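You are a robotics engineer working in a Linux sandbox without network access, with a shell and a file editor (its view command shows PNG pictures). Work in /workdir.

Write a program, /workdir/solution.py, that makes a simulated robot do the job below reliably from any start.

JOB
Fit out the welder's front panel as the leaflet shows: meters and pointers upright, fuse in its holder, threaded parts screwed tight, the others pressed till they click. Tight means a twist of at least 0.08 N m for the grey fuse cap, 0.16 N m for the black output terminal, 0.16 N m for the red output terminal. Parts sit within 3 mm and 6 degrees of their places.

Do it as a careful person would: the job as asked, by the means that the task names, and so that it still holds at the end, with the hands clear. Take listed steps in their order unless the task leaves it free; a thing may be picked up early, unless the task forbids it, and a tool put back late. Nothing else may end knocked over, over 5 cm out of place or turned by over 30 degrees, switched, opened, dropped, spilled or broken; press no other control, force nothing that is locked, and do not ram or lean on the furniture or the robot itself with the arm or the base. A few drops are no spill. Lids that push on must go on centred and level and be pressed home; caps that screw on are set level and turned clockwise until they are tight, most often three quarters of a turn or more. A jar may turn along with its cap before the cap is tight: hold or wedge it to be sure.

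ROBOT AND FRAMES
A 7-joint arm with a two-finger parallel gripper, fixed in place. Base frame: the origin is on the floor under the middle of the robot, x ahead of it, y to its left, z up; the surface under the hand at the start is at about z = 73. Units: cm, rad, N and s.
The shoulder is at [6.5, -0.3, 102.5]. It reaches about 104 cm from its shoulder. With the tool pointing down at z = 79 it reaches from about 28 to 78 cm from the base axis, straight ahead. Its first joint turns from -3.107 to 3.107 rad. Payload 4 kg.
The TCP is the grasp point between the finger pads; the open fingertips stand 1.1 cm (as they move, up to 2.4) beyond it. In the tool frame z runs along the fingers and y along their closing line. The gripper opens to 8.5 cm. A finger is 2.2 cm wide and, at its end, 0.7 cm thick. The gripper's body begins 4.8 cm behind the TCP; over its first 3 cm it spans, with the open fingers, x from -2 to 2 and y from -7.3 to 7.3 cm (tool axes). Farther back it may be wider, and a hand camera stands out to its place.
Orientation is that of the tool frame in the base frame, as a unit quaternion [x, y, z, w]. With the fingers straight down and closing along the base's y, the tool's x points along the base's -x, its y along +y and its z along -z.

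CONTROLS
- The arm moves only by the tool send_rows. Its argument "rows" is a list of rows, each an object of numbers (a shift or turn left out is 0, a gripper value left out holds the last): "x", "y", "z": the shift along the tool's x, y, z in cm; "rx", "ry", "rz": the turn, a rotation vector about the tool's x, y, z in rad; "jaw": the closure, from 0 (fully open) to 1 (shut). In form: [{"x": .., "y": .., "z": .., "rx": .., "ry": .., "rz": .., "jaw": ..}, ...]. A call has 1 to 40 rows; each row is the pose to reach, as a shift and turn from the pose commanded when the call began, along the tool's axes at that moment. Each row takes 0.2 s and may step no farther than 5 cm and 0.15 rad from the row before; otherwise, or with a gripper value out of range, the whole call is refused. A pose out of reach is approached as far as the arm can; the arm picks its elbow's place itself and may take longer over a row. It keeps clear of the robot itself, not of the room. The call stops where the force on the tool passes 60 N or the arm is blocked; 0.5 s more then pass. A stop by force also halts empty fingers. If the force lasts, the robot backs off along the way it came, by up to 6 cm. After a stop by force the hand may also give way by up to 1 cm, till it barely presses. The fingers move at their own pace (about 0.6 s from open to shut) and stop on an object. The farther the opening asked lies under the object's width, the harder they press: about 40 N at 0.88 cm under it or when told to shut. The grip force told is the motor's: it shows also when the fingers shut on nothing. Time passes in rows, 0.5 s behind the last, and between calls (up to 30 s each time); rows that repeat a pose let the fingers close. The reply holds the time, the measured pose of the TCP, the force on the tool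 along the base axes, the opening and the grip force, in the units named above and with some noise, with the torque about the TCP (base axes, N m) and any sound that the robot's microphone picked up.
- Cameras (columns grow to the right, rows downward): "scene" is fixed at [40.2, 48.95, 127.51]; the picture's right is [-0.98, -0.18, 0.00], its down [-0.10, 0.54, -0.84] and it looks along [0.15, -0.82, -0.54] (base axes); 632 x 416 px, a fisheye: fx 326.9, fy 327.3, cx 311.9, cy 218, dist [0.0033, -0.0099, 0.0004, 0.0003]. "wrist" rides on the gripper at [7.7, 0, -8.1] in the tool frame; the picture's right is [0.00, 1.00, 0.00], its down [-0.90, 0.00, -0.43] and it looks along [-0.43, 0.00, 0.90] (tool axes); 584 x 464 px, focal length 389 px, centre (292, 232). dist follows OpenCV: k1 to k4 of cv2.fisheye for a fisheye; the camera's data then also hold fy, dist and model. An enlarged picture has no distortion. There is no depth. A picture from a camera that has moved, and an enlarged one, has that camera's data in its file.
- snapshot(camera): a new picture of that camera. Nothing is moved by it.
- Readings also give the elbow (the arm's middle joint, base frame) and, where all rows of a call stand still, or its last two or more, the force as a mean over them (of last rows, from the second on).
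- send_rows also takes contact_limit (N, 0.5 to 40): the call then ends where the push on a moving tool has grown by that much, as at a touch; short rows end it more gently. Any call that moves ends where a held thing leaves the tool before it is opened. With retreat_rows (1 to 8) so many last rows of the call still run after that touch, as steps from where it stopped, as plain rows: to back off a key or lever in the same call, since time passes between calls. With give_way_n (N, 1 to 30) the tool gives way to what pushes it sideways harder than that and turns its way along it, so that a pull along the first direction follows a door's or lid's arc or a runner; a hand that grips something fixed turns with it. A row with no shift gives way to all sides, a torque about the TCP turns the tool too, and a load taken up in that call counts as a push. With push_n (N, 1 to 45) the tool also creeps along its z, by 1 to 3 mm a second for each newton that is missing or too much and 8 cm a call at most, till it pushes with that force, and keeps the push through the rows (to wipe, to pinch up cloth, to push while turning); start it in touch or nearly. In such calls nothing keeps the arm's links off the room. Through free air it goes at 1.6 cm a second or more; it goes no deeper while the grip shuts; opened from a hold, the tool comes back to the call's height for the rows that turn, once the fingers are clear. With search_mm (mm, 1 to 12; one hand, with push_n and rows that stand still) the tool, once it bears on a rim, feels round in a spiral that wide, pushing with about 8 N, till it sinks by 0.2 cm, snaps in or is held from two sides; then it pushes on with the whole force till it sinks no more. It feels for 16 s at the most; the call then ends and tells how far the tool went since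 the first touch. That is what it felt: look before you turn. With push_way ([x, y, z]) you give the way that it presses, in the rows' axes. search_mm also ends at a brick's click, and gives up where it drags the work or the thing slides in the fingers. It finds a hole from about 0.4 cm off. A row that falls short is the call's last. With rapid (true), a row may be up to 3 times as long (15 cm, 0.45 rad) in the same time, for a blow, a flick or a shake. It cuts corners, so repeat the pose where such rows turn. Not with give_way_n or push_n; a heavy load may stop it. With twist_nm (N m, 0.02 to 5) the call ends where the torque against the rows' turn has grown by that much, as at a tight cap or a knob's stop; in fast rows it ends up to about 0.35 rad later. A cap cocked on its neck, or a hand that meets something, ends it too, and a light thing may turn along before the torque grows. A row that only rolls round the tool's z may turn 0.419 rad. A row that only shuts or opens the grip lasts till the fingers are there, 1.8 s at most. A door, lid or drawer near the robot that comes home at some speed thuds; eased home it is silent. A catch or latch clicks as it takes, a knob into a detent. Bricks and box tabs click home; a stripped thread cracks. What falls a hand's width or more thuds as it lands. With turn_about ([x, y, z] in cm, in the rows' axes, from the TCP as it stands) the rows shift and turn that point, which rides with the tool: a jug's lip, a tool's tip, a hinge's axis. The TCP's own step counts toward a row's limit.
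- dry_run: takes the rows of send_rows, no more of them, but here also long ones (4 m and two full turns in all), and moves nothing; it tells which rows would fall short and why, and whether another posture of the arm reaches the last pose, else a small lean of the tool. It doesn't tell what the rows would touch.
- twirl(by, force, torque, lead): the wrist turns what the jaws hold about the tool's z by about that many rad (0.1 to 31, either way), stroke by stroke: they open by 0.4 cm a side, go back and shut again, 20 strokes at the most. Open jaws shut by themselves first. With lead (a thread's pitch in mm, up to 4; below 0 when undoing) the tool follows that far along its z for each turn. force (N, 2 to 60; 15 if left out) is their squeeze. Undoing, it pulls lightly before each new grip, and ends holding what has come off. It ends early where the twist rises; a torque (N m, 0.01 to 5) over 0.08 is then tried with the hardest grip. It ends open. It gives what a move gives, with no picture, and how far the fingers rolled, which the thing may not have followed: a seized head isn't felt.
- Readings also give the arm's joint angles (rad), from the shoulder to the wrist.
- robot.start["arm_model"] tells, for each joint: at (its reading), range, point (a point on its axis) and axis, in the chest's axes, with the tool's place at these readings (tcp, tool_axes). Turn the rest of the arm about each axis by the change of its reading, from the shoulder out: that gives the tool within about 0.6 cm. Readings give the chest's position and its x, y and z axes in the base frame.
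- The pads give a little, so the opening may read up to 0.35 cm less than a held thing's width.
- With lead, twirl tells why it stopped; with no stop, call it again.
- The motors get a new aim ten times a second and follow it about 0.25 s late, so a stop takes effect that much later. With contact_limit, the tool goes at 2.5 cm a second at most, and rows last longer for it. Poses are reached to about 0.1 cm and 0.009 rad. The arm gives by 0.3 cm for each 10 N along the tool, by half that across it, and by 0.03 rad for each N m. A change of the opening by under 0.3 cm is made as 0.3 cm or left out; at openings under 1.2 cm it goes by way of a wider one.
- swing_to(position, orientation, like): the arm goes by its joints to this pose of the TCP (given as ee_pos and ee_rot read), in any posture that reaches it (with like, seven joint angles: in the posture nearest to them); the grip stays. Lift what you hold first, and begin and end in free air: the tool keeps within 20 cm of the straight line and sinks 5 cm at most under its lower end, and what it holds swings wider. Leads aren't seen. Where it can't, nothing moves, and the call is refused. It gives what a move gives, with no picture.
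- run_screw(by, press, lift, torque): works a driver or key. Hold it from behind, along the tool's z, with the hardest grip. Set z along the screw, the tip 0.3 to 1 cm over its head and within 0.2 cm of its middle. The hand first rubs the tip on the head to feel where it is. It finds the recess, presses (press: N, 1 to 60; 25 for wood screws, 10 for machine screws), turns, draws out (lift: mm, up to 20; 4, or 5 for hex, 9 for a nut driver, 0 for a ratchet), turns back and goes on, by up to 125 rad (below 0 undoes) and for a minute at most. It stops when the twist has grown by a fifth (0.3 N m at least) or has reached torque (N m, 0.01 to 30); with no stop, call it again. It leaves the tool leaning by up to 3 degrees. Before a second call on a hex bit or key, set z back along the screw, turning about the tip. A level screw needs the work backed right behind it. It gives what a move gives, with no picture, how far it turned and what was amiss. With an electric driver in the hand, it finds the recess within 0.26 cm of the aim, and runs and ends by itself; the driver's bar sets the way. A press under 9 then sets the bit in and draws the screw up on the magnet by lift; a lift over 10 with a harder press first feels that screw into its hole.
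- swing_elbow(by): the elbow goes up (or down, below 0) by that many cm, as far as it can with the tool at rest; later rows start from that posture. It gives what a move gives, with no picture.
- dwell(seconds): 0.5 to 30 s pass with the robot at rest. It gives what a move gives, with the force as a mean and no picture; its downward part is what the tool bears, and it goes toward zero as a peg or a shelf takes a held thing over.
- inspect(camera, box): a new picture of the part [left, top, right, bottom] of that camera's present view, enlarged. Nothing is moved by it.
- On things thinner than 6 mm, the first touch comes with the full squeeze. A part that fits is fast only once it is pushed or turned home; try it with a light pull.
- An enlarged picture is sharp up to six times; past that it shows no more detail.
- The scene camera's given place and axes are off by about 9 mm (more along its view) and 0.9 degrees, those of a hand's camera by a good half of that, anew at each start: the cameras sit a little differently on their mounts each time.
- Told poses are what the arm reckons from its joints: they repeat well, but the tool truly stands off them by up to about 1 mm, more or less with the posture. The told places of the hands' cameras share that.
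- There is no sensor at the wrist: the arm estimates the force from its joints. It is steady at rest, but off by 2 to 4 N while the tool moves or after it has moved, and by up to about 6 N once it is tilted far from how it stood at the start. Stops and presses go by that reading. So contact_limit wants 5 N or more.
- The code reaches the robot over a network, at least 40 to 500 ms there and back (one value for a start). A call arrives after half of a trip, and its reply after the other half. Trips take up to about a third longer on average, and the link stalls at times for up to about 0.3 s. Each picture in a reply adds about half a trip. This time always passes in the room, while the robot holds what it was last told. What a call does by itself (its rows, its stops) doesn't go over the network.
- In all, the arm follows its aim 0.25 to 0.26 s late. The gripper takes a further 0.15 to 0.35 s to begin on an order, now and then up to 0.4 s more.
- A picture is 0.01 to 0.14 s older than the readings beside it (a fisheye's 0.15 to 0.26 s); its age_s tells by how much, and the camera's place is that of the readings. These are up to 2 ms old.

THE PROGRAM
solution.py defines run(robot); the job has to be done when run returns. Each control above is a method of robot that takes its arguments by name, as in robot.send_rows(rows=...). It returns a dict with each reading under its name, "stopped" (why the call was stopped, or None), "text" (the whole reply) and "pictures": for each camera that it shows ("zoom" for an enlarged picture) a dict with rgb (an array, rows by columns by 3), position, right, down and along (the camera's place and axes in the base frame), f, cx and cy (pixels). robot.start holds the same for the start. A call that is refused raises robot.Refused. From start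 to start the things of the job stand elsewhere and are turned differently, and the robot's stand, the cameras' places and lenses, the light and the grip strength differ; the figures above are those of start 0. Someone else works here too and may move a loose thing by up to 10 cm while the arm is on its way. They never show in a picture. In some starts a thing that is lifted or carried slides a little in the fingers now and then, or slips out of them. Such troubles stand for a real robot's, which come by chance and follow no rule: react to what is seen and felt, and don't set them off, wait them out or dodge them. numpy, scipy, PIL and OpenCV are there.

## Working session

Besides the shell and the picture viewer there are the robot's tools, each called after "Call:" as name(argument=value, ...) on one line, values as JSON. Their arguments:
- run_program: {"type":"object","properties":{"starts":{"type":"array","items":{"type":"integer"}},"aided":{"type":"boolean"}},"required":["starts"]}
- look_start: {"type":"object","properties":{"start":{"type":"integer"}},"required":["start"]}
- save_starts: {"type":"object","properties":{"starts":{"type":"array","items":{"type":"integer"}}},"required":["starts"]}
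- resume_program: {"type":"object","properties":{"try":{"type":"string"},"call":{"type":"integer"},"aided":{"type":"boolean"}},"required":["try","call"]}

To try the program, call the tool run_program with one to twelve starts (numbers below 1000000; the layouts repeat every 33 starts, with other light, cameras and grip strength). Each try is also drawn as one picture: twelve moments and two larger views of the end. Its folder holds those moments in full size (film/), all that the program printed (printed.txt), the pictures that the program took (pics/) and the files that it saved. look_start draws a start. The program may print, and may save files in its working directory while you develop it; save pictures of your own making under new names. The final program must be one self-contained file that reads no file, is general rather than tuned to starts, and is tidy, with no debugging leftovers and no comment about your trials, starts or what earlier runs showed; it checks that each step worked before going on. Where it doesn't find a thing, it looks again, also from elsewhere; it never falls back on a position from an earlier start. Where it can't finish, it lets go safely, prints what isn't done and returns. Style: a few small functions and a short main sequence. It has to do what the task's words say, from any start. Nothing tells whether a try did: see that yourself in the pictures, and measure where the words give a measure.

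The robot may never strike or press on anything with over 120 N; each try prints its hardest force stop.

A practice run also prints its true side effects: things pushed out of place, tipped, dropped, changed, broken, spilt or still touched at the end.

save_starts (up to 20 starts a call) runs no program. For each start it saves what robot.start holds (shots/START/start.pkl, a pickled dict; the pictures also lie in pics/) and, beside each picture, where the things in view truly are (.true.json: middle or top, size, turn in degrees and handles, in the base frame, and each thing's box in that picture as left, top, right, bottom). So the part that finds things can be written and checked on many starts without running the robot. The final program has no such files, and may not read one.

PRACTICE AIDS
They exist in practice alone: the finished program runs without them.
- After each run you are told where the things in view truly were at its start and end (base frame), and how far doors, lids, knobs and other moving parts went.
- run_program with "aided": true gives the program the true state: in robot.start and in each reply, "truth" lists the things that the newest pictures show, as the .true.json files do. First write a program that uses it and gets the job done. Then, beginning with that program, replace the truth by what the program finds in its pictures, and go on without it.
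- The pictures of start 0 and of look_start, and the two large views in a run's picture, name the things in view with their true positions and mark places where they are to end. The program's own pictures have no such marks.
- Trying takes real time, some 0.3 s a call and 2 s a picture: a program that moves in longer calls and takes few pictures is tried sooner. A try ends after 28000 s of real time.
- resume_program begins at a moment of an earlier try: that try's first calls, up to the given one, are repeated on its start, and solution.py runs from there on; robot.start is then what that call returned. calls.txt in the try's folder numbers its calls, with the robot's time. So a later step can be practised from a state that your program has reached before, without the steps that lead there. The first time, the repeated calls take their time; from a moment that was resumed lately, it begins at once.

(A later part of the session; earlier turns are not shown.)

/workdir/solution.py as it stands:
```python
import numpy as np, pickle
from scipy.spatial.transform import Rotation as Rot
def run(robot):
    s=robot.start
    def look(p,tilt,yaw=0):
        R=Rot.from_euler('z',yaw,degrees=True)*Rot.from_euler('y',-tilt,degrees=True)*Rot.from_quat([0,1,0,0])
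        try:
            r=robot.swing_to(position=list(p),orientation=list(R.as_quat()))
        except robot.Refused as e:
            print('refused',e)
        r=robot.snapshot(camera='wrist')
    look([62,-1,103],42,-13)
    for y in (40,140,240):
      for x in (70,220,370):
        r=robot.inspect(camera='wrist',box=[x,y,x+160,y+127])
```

View /workdir/view/leaf.jpg

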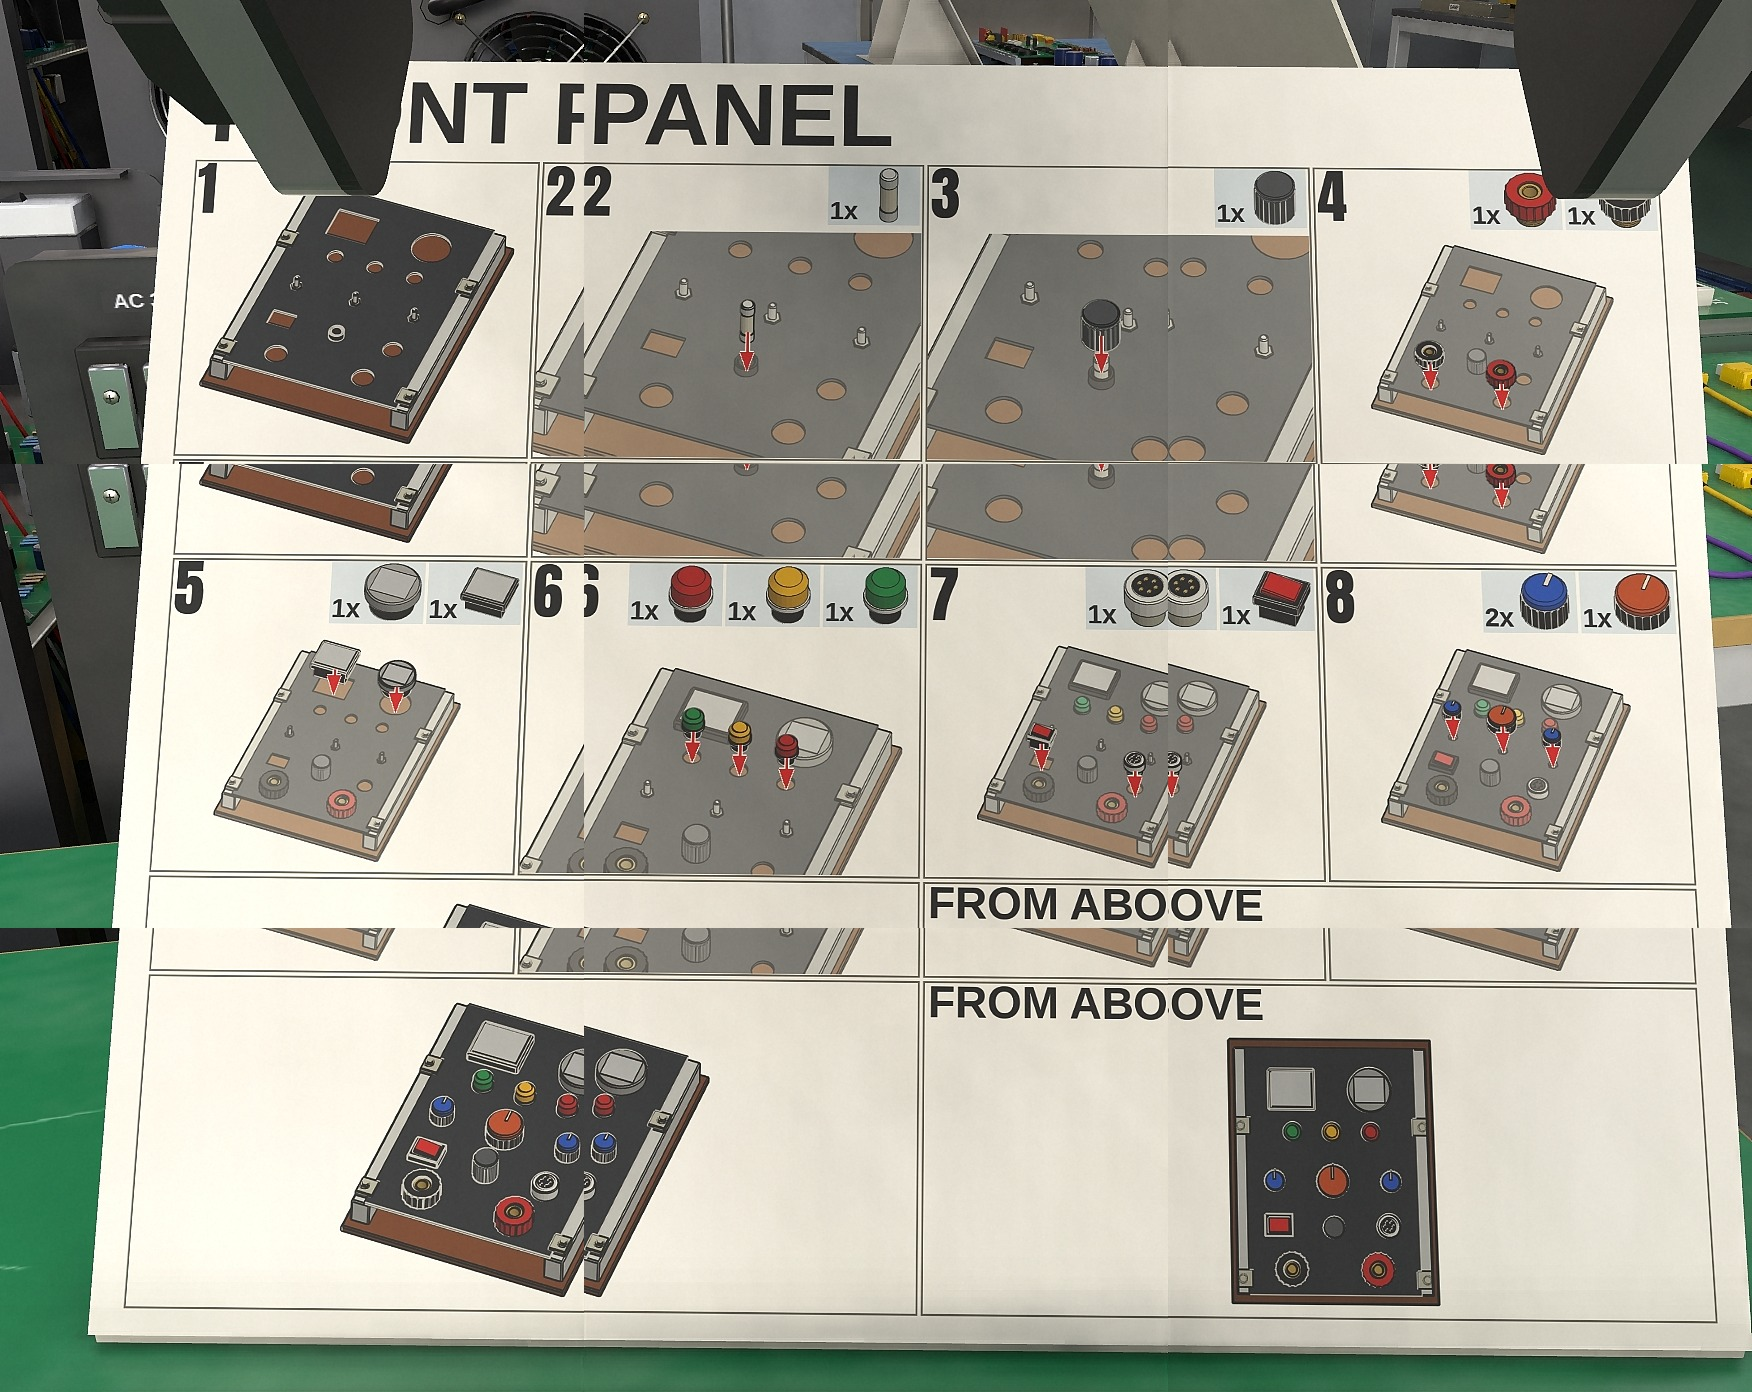

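```bash
cd /workdir
cat > explib.py <<'E'
import numpy as np, pickle, cv2
from scipy.spatial.transform import Rotation as Rot
def orient(yaw,tilt=0):
    return (Rot.from_euler('z',yaw,degrees=True)*Rot.from_euler('y',-tilt,degrees=True)*Rot.from_quat([1,0,0,0])).as_matrix()
CAM=np.array([7.7,0,-8.1]); ALONG=np.array([-0.43,0,0.903])
LOG=[]
def swing(robot,p,R):
    az=np.arctan2(p[1],p[0]-6); yaw=np.arctan2(R[1,0],R[0,0])
    q7=(yaw-az+np.pi)%(2*np.pi)-np.pi
    try:
        return robot.swing_to(position=[float(x) for x in p],orientation=[float(x) for x in Rot.from_matrix(R).as_quat()],like=[float(az),0.6,0,1.4,0,1.1,float(np.clip(q7,-3,3))])
    except robot.Refused as e:
        print('refused',p,e)
def aim(robot,target,dist,yaw,tilt):
    R=orient(yaw,tilt); p=np.array(target)-R@(CAM+dist*ALONG)
    return swing(robot,p,R)
def snap(robot,tag,box=None):
    r=robot.snapshot(camera='wrist') if box is None else robot.inspect(camera='wrist',box=box)
    r=dict(r); r['tag']=tag; LOG.append(r); return r
def dump():
    pickle.dump(LOG,open('log.pkl','wb'))
E
cat explib.py > solution.py; cat >> solution.py <<'E'
def run(robot):
    c=[54,0,77]
    for yaw,tilt,dist,off in [(0,25.5,34,(0,0)),(0,0,34,(0,0)),(60,25,34,(0,0)),(120,10,34,(0,0)),(-60,25,34,(0,0)),(-120,0,34,(0,0)),(0,25.5,24,(6,0)),(0,25.5,24,(-6,0)),(0,45,30,(0,0)),(90,45,30,(0,0)),(-90,-10,34,(0,0)),(0,25.5,42,(0,0))]:
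        r=aim(robot,np.array(c)+[off[0],off[1],0],dist,yaw,tilt)
        if r is None: continue
        print(r['time_s'],r['joint angles'])
        r=snap(robot,'panel'); print(r.keys(), r.get('ee_pos'))
    dump()
E
```

```text
(no output)
```

Call:
run_program(starts=[1])

```text
start 1: the program ran to its end; ended at 65 s after 23 calls; force stops 0; side effects: none; picture: runs/006_start1/film.png
truly, at the start (base frame, cm): panel fuse middle [64.6, 23.1, 74.9], turned -175.0 degrees; square ammeter middle [61.6, 32.6, 74.5], turned -7.0 degrees; round voltmeter middle [57.9, -21.3, 74.5], turned 111.0 degrees; green pilot light middle [68.7, -21.6, 74.1], turned -83.0 degrees; yellow pilot light middle [36.6, 15.2, 74.1], turned 62.0 degrees; red pilot light middle [48.8, 22.3, 74.1], turned -12.0 degrees; large orange knob middle [60.1, -28.4, 74.0], turned -7.0 degrees; small blue knob middle [45.1, -29.1, 74.0], turned 144.0 degrees; small blue knob middle [37.1, -26.3, 74.0], turned 46.0 degrees; red mains rocker middle [73.3, 19.6, 74.5], turned 158.0 degrees; remote receptacle middle [58.9, 15.6, 74.3], turned 139.0 degrees; grey fuse cap middle [40.0, -14.0, 74.3], turned 166.0 degrees; black output terminal middle [70.2, 37.0, 74.6], turned -111.0 degrees; red output terminal middle [46.9, -17.2, 74.6], turned 81.0 degrees; fuse stand middle [42.0, 22.5, 73.8], turned -90.0 degrees
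truly, at the end (base frame, cm): panel fuse middle [64.6, 23.1, 74.9], turned -175.0 degrees; square ammeter middle [61.6, 32.6, 74.5], turned -7.0 degrees; round voltmeter middle [57.9, -21.3, 74.5], turned 111.0 degrees; green pilot light middle [68.7, -21.6, 74.1], turned -83.0 degrees; yellow pilot light middle [36.6, 15.2, 74.1], turned 62.0 degrees; red pilot light middle [48.8, 22.3, 74.1], turned -12.0 degrees; large orange knob middle [60.1, -28.4, 74.0], turned -7.0 degrees; small blue knob middle [45.1, -29.1, 74.0], turned 144.0 degrees; small blue knob middle [37.1, -26.3, 74.0], turned 46.0 degrees; red mains rocker middle [73.3, 19.6, 74.5], turned 158.0 degrees; remote receptacle middle [58.9, 15.6, 74.3], turned 139.0 degrees; grey fuse cap middle [40.0, -14.0, 74.3], turned 166.0 degrees; black output terminal middle [70.2, 37.0, 74.6], turned -111.0 degrees; red output terminal middle [46.9, -17.2, 74.6], turned 81.0 degrees; fuse stand middle [42.0, 22.5, 73.8], turned -90.0 degrees
7.6 [-0.386, 0.119, -0.421, 1.997, 0.103, 0.59, -0.091]
dict_keys(['stopped', 'text', 'taken', 'pictures', 'tag']) None
10.7 [-0.009, 0.607, -0.01, 1.171, 0.003, 1.36, 0.002]
dict_keys(['stopped', 'text', 'taken', 'pictures', 'tag']) None
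16.1 [-0.52, 0.353, -0.237, 1.677, -0.398, 1.056, 1.532]
dict_keys(['stopped', 'text', 'taken', 'pictures', 'tag']) None
18.7 [-0.119, 0.48, -0.122, 1.382, -0.094, 1.374, 2.129]
dict_keys(['stopped', 'text', 'taken', 'pictures', 'tag']) None
30.2 [0.492, 0.337, 0.204, 1.693, 0.419, 1.056, -1.55]
dict_keys(['stopped', 'text', 'taken', 'pictures', 'tag']) None
33.0 [-0.241, 0.382, -0.147, 1.552, 0.056, 1.21, -2.007]
dict_keys(['stopped', 'text', 'taken', 'pictures', 'tag']) None
37.7 [-0.408, 0.454, -0.552, 1.99, 0.71, 0.394, -0.658]
dict_keys(['stopped', 'text', 'taken', 'pictures', 'tag']) None
39.5 [-0.644, 0.244, -0.752, 2.339, 0.862, 0.257, -0.857]
dict_keys(['stopped', 'text', 'taken', 'pictures', 'tag']) None
refused [44.24899749  0.         94.10491304] it found no way there; nothing moved
49.4 [-0.705, 0.819, -0.234, 1.29, -0.497, 1.487, 2.231]
dict_keys(['stopped', 'text', 'taken', 'pictures', 'tag']) None
60.2 [-0.339, 0.522, -0.017, 1.388, -0.164, 1.292, -1.199]
dict_keys(['stopped', 'text', 'taken', 'pictures', 'tag']) None
64.5 [-0.351, 0.031, -0.356, 1.806, 0.016, 0.859, -0.007]
dict_keys(['stopped', 'text', 'taken', 'pictures', 'tag']) None
```

```bash
cd /workdir; ls runs/006_start1; cat > ba.py <<'E'
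import pickle,sys,numpy as np,cv2
from scipy.optimize import least_squares
from scipy.spatial.transform import Rotation as Rot
L=pickle.load(open('runs/006_start1/log.pkl','rb'))
P=[l['pictures']['wrist'] for l in L]
ims=[p['rgb'][:,:,::-1] for p in P]
ims2=[cv2.resize(i,(480,380),interpolation=cv2.INTER_AREA) for i in ims]+[np.zeros((380,480,3),np.uint8)]*(12-len(ims))
cv2.imwrite('view/a.jpg',np.vstack([np.hstack(ims2[r*4:r*4+4]) for r in range(3)]))
print([p['age_s'] for p in P])
E
python3 ba.py
```

```text
calls.txt
film
film.png
log.pkl
pics
printed.txt
solution.py
[0.094, 0.095, 0.085, 0.092, 0.082, 0.085, 0.084, 0.112, 0.104, 0.103, 0.088]
```

View /workdir/view/a.jpg

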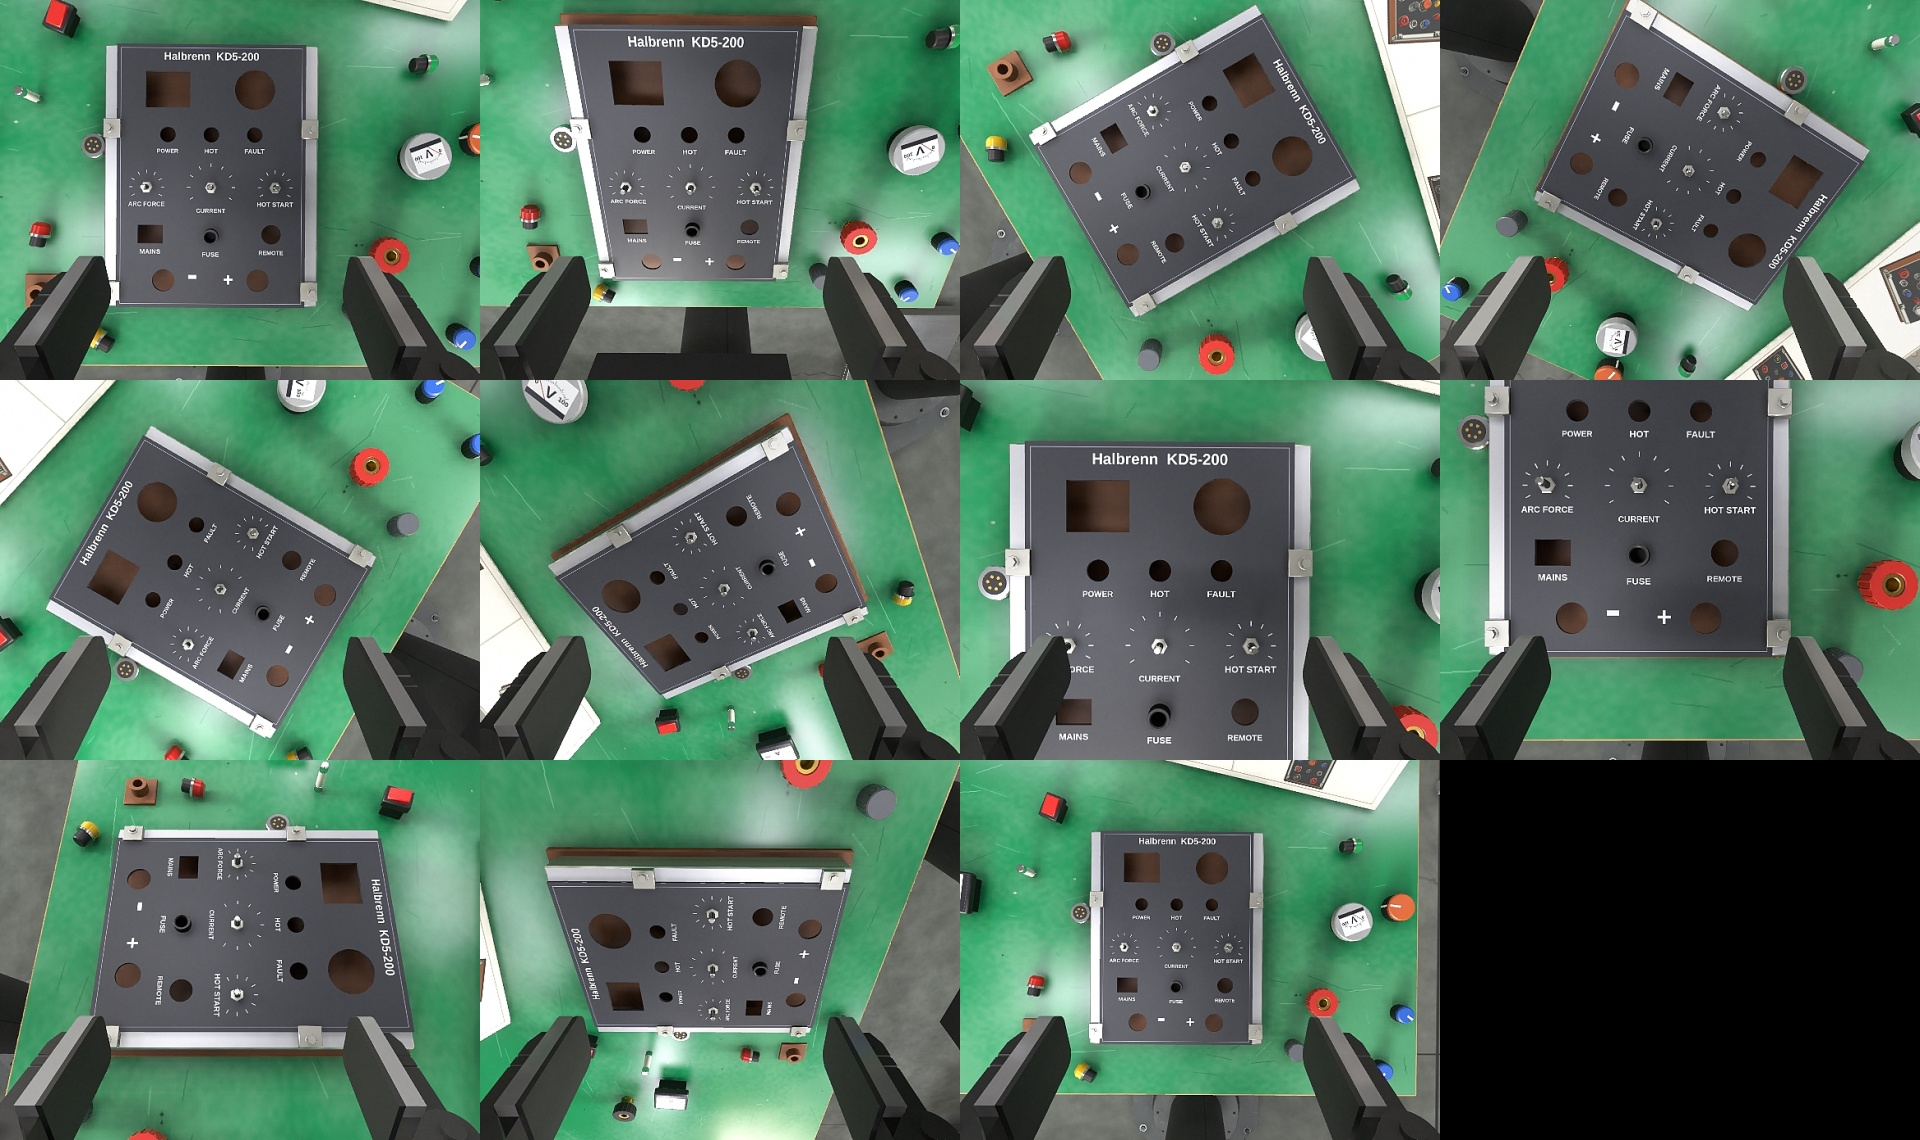

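```bash
cd /workdir; cat > vis.py <<'E'
import pickle,sys,numpy as np,cv2
from scipy.optimize import least_squares
from scipy.spatial.transform import Rotation as Rot
class Cam:
    def __init__(s,p,fix=np.zeros(7)):
        R=np.array([p['right'],p['down'],p['along']]).T
        u,_,vt=np.linalg.svd(R); R=u@vt
        s.R=R@Rot.from_rotvec(fix[3:6]).as_matrix(); s.t=np.array(p['position'])+R@fix[:3]
        s.f=p['f']*(1+fix[6]); s.c=np.array([p['cx'],p['cy']])-0.5; s.rgb=p['rgb']
    def proj(s,X):
        q=(np.asarray(X)-s.t)@s.R
        return q[...,:2]/q[...,2:]*s.f+s.c
    def ray(s,uv):
        uv=np.asarray(uv,float)
        return np.concatenate([(uv-s.c)/s.f,np.ones(uv.shape[:-1]+(1,))],-1)@s.R.T
    def onz(s,uv,z):
        d=s.ray(uv); return s.t+d*((z-s.t[2])/d[...,2:])
    def ortho(s,o,ex,ey,w,h,interp=cv2.INTER_CUBIC):
        j,i=np.meshgrid(np.arange(w),np.arange(h))
        X=np.asarray(o)+j[...,None]*np.asarray(ex)+i[...,None]*np.asarray(ey)
        uv=s.proj(X).astype(np.float32)
        return cv2.remap(s.rgb,uv[...,0],uv[...,1],interp)
E
cat > ba.py <<'E'
from vis import *
L=pickle.load(open('runs/006_start1/log.pkl','rb'))
P=[l['pictures']['wrist'] for l in L]
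fix=np.zeros(7); z=77.; s=0.04
for it in range(4):
    o=np.array([72,12,z]); ex=np.array([0,-s,0]); ey=np.array([-s,0,0])
    O=[cv2.cvtColor(Cam(p,fix).ortho(o,ex,ey,600,850),cv2.COLOR_RGB2GRAY) for p in P]
    ref=O[0]
    if it==0:
        cv2.imwrite('view/o.png',ref)
    pts=cv2.goodFeaturesToTrack(ref,60,0.1,30,mask=cv2.rectangle(np.zeros_like(ref),(85,80),(515,770),255,-1))[:,0].astype(int)
    obs=[]
    for k,(x,y) in enumerate(pts):
        h=22; w=45 if it<2 else 10
        if min(x,y)<h+w or x+h+w>=600 or y+h+w>=850: continue
        T=ref[y-h:y+h+1,x-h:x+h+1]
        for v,im in enumerate(O):
            m=cv2.matchTemplate(im[y-h-w:y+h+w+1,x-h-w:x+h+w+1],T,cv2.TM_CCOEFF_NORMED)
            _,mx,_,(a,b)=cv2.minMaxLoc(m)
            if mx<0.85 or a in(0,2*w) or b in (0,2*w): continue
            da=0.5*(m[b,a-1]-m[b,a+1])/(m[b,a-1]-2*mx+m[b,a+1]); db=0.5*(m[b-1,a]-m[b+1,a])/(m[b-1,a]-2*mx+m[b+1,a])
            X=o+(x+a+da-w)*ex+(y+b+db-w)*ey
            obs.append((k,v,*Cam(P[v],fix).proj(X)))
    obs=np.array(obs); K=obs[:,0].astype(int); V=obs[:,1].astype(int)
    def res(x):
        r=np.zeros((len(obs),2)); X=np.c_[x[8:].reshape(-1,2),np.full(len(pts),x[7])]
        for v in range(len(P)):
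            r[V==v]=Cam(P[v],x[:7]).proj(X[K[V==v]])-obs[V==v,2:]
        return r.ravel()
    X0=(o+pts[:,:1]*ex+pts[:,1:]*ey)[:,:2]
    r=least_squares(res,np.r_[fix,z,X0.ravel()],loss='soft_l1',f_scale=0.3,x_scale='jac',max_nfev=40)
    fix=r.x[:7]; z=r.x[7]; e=r.fun.reshape(-1,2)
    print(len(obs),fix.round(4),z,np.median(np.abs(e)))
for v in range(len(P)): print(v,(V==v).sum(),np.median(e[V==v],0).round(2),np.median(np.abs(e[V==v]-np.median(e[V==v],0)),0).round(2))
np.save('fix1.npy',np.r_[fix,z])
E
python3 ba.py
```

```text
366 [ 0.4314 -0.2153  0.2006 -0.0074  0.0035 -0.006   0.0015] 77.01363710963123 0.1550979801896375
395 [ 0.4295 -0.2085  0.1654 -0.0072  0.0036 -0.0061  0.0028] 77.01762713404088 0.15480914093799925
394 [ 0.4285 -0.2101  0.1677 -0.0072  0.0036 -0.0061  0.0027] 77.01758595196402 0.15422340704550663
394 [ 0.4292 -0.2106  0.1677 -0.0072  0.0036 -0.0061  0.0027] 77.01806604632975 0.15659809245482847
0 48 [ 0.42 -0.18] [0.06 0.09]
1 32 [ 0.09 -0.01] [0.05 0.09]
2 41 [-0.15  0.22] [0.04 0.05]
3 41 [ 0.25 -0.09] [0.07 0.06]
4 44 [-0.17 -0.04] [0.04 0.03]
5 36 [0.16 0.28] [0.06 0.08]
6 30 [ 0.02 -0.05] [0.04 0.04]
7 29 [-0.03 -0.08] [0.06 0.06]
8 38 [-0.56  0.16] [0.08 0.09]
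9 26 [0.14 0.01] [0.04 0.05]
10 29 [-0.32 -0.05] [0.06 0.06]
```

```bash
cd /workdir
cat explib.py > solution.py; cat >> solution.py <<'E'
def zoom_at(robot,tag,X,half):
    p=snap(robot,'wide')['pictures']['wrist']; LOG.pop()
    R=np.array([p['right'],p['down'],p['along']]).T
    t=p['position']+R@[0.429,-0.21,0.168]; R=R@Rot.from_rotvec([-0.0072,0.0036,-0.0061]).as_matrix()
    q=(np.array(X)-t)@R; u,v=q[:2]/q[2]*p['f']+[p['cx'],p['cy']]; h=max(half/q[2]*p['f'],39)
    snap(robot,tag,[int(u-h*1.26),int(v-h),int(u+h*1.26),int(v+h)])
def run(robot):
    T=robot.start['truth']
    for t in T:
        c=np.array(t['centre']); az=np.degrees(np.arctan2(c[1],c[0]-6))
        half=max(t['size'])*0.5+0.8
        yaw=az+(140 if c[1]>0 else -140)
        if 'fuse stand' in t['name'] or 'yellow' in t['name'] or 'grey' in t['name'] or c[0]<50: yaw=az+(100 if c[1]>0 else -100)
        if aim(robot,c,24,az,20 if c[0]<60 else 25.5): zoom_at(robot,t['name']+'|top',c,half)
        if aim(robot,c,26,yaw,-42): zoom_at(robot,t['name']+'|side',c,half)
    for x in (64,58,52,46,40):
        for y in (-4.5,4.5):
            aim(robot,[x,y,77],26,0,20); zoom_at(robot,'panel',[x,y,77],4.2)
    aim(robot,[50,0,77],24,-90,-40); zoom_at(robot,'shaft',[52,0,77.5],2); zoom_at(robot,'holder',[47.5,0,77.5],2)
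    dump()
E
```

```text
(no output)
```

Call:
run_program(starts=[1], aided=true)

```text
start 1: the program ran to its end; ended at 194 s after 123 calls; force stops 0; side effects: none; picture: runs/007_start1/film.png
truly, at the start (base frame, cm): panel fuse middle [64.6, 23.1, 74.9], turned -175.0 degrees; square ammeter middle [61.6, 32.6, 74.5], turned -7.0 degrees; round voltmeter middle [57.9, -21.3, 74.5], turned 111.0 degrees; green pilot light middle [68.7, -21.6, 74.1], turned -83.0 degrees; yellow pilot light middle [36.6, 15.2, 74.1], turned 62.0 degrees; red pilot light middle [48.8, 22.3, 74.1], turned -12.0 degrees; large orange knob middle [60.1, -28.4, 74.0], turned -7.0 degrees; small blue knob middle [45.1, -29.1, 74.0], turned 144.0 degrees; small blue knob middle [37.1, -26.3, 74.0], turned 46.0 degrees; red mains rocker middle [73.3, 19.6, 74.5], turned 158.0 degrees; remote receptacle middle [58.9, 15.6, 74.3], turned 139.0 degrees; grey fuse cap middle [40.0, -14.0, 74.3], turned 166.0 degrees; black output terminal middle [70.2, 37.0, 74.6], turned -111.0 degrees; red output terminal middle [46.9, -17.2, 74.6], turned 81.0 degrees; fuse stand middle [42.0, 22.5, 73.8], turned -90.0 degrees
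truly, at the end (base frame, cm): panel fuse middle [64.6, 23.1, 74.9], turned -175.0 degrees; square ammeter middle [61.6, 32.6, 74.5], turned -7.0 degrees; round voltmeter middle [57.9, -21.3, 74.5], turned 111.0 degrees; green pilot light middle [68.7, -21.6, 74.1], turned -83.0 degrees; yellow pilot light middle [36.6, 15.2, 74.1], turned 62.0 degrees; red pilot light middle [48.8, 22.3, 74.1], turned -12.0 degrees; large orange knob middle [60.1, -28.4, 74.0], turned -7.0 degrees; small blue knob middle [45.1, -29.1, 74.0], turned 144.0 degrees; small blue knob middle [37.1, -26.3, 74.0], turned 46.0 degrees; red mains rocker middle [73.3, 19.6, 74.5], turned 158.0 degrees; remote receptacle middle [58.9, 15.6, 74.3], turned 139.0 degrees; grey fuse cap middle [40.0, -14.0, 74.3], turned 166.0 degrees; black output terminal middle [70.2, 37.0, 74.6], turned -111.0 degrees; red output terminal middle [46.9, -17.2, 74.6], turned 81.0 degrees; panel leaflet middle [88.1, -6.9, 86.3], turned -103.0 degrees
refused [48.90486561 34.7507734  83.59950662] it found no way there; nothing moved
```

```bash
cd /workdir; cat > side.py <<'E'
from vis import *
import json
L=pickle.load(open('runs/007_start1/log.pkl','rb'))
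fix=np.load('fix1.npy')[:7]
T=json.load(open('shots/1/pics/000_wrist.true.json'))['things']
out={'top':[],'side':[]}
idx={'top':0,'side':0}
for l in L:
    if '|' not in l['tag']: continue
    n,k=l['tag'].split('|'); c=Cam(l['pictures']['zoom'],fix)
    mid=c.onz([292,232],74.3)
    t=min([t for t in T if t['name']==n],key=lambda t:np.hypot(*(mid[:2]-t['centre'][:2])))
    C=np.array(t['centre']); N=460; W=6.6 if 'meter' in n else 4.6; s=W/N
    if k=='side':
        d=C-c.t; d[2]=0; d/=np.linalg.norm(d); ex=np.array([d[1],-d[0],0]); ey=np.array([0,0,-1.]); C[2]=74.5
    else:
        a=np.radians(t['yaw']); ex=np.array([np.cos(a),np.sin(a),0]); ey=np.array([np.sin(a),-np.cos(a),0]); C[2]=t['foot_top_z'][1] if t['tilt']==0 else 74.1
    im=c.ortho(C-(ex+ey)*W/2,ex*s,ey*s,N,N)[:,:,::-1].copy()
    im=(255*(im/255.)**0.7).astype(np.uint8)
    for g in np.arange(-3,3.1,0.5):
        q=int(round(N/2+g/s))
        for g2 in np.arange(-3,3.1,0.5):
            cv2.circle(im,(q,int(round(N/2+g2/s))),1,(255,0,255),-1)
        if k=='side': cv2.putText(im,f'{1.5-g:.1f}',(0,q+4),0,0.45,(0,255,255),1)
        cv2.putText(im,f'{g:.1f}',(q-14,N-4),0,0.4,(0,255,255),1)
    cv2.putText(im,n,(40,16),0,0.55,(0,0,0),2)
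    out[k].append(im)
for k,ims in out.items():
    ims+= [np.zeros_like(ims[0])]*(16-len(ims))
    cv2.imwrite(f'view/{k}.jpg',np.vstack([np.hstack(ims[r*4:r*4+4]) for r in range(4)]),[1,90])
E
python3 side.py
```

```text
(no output)
```

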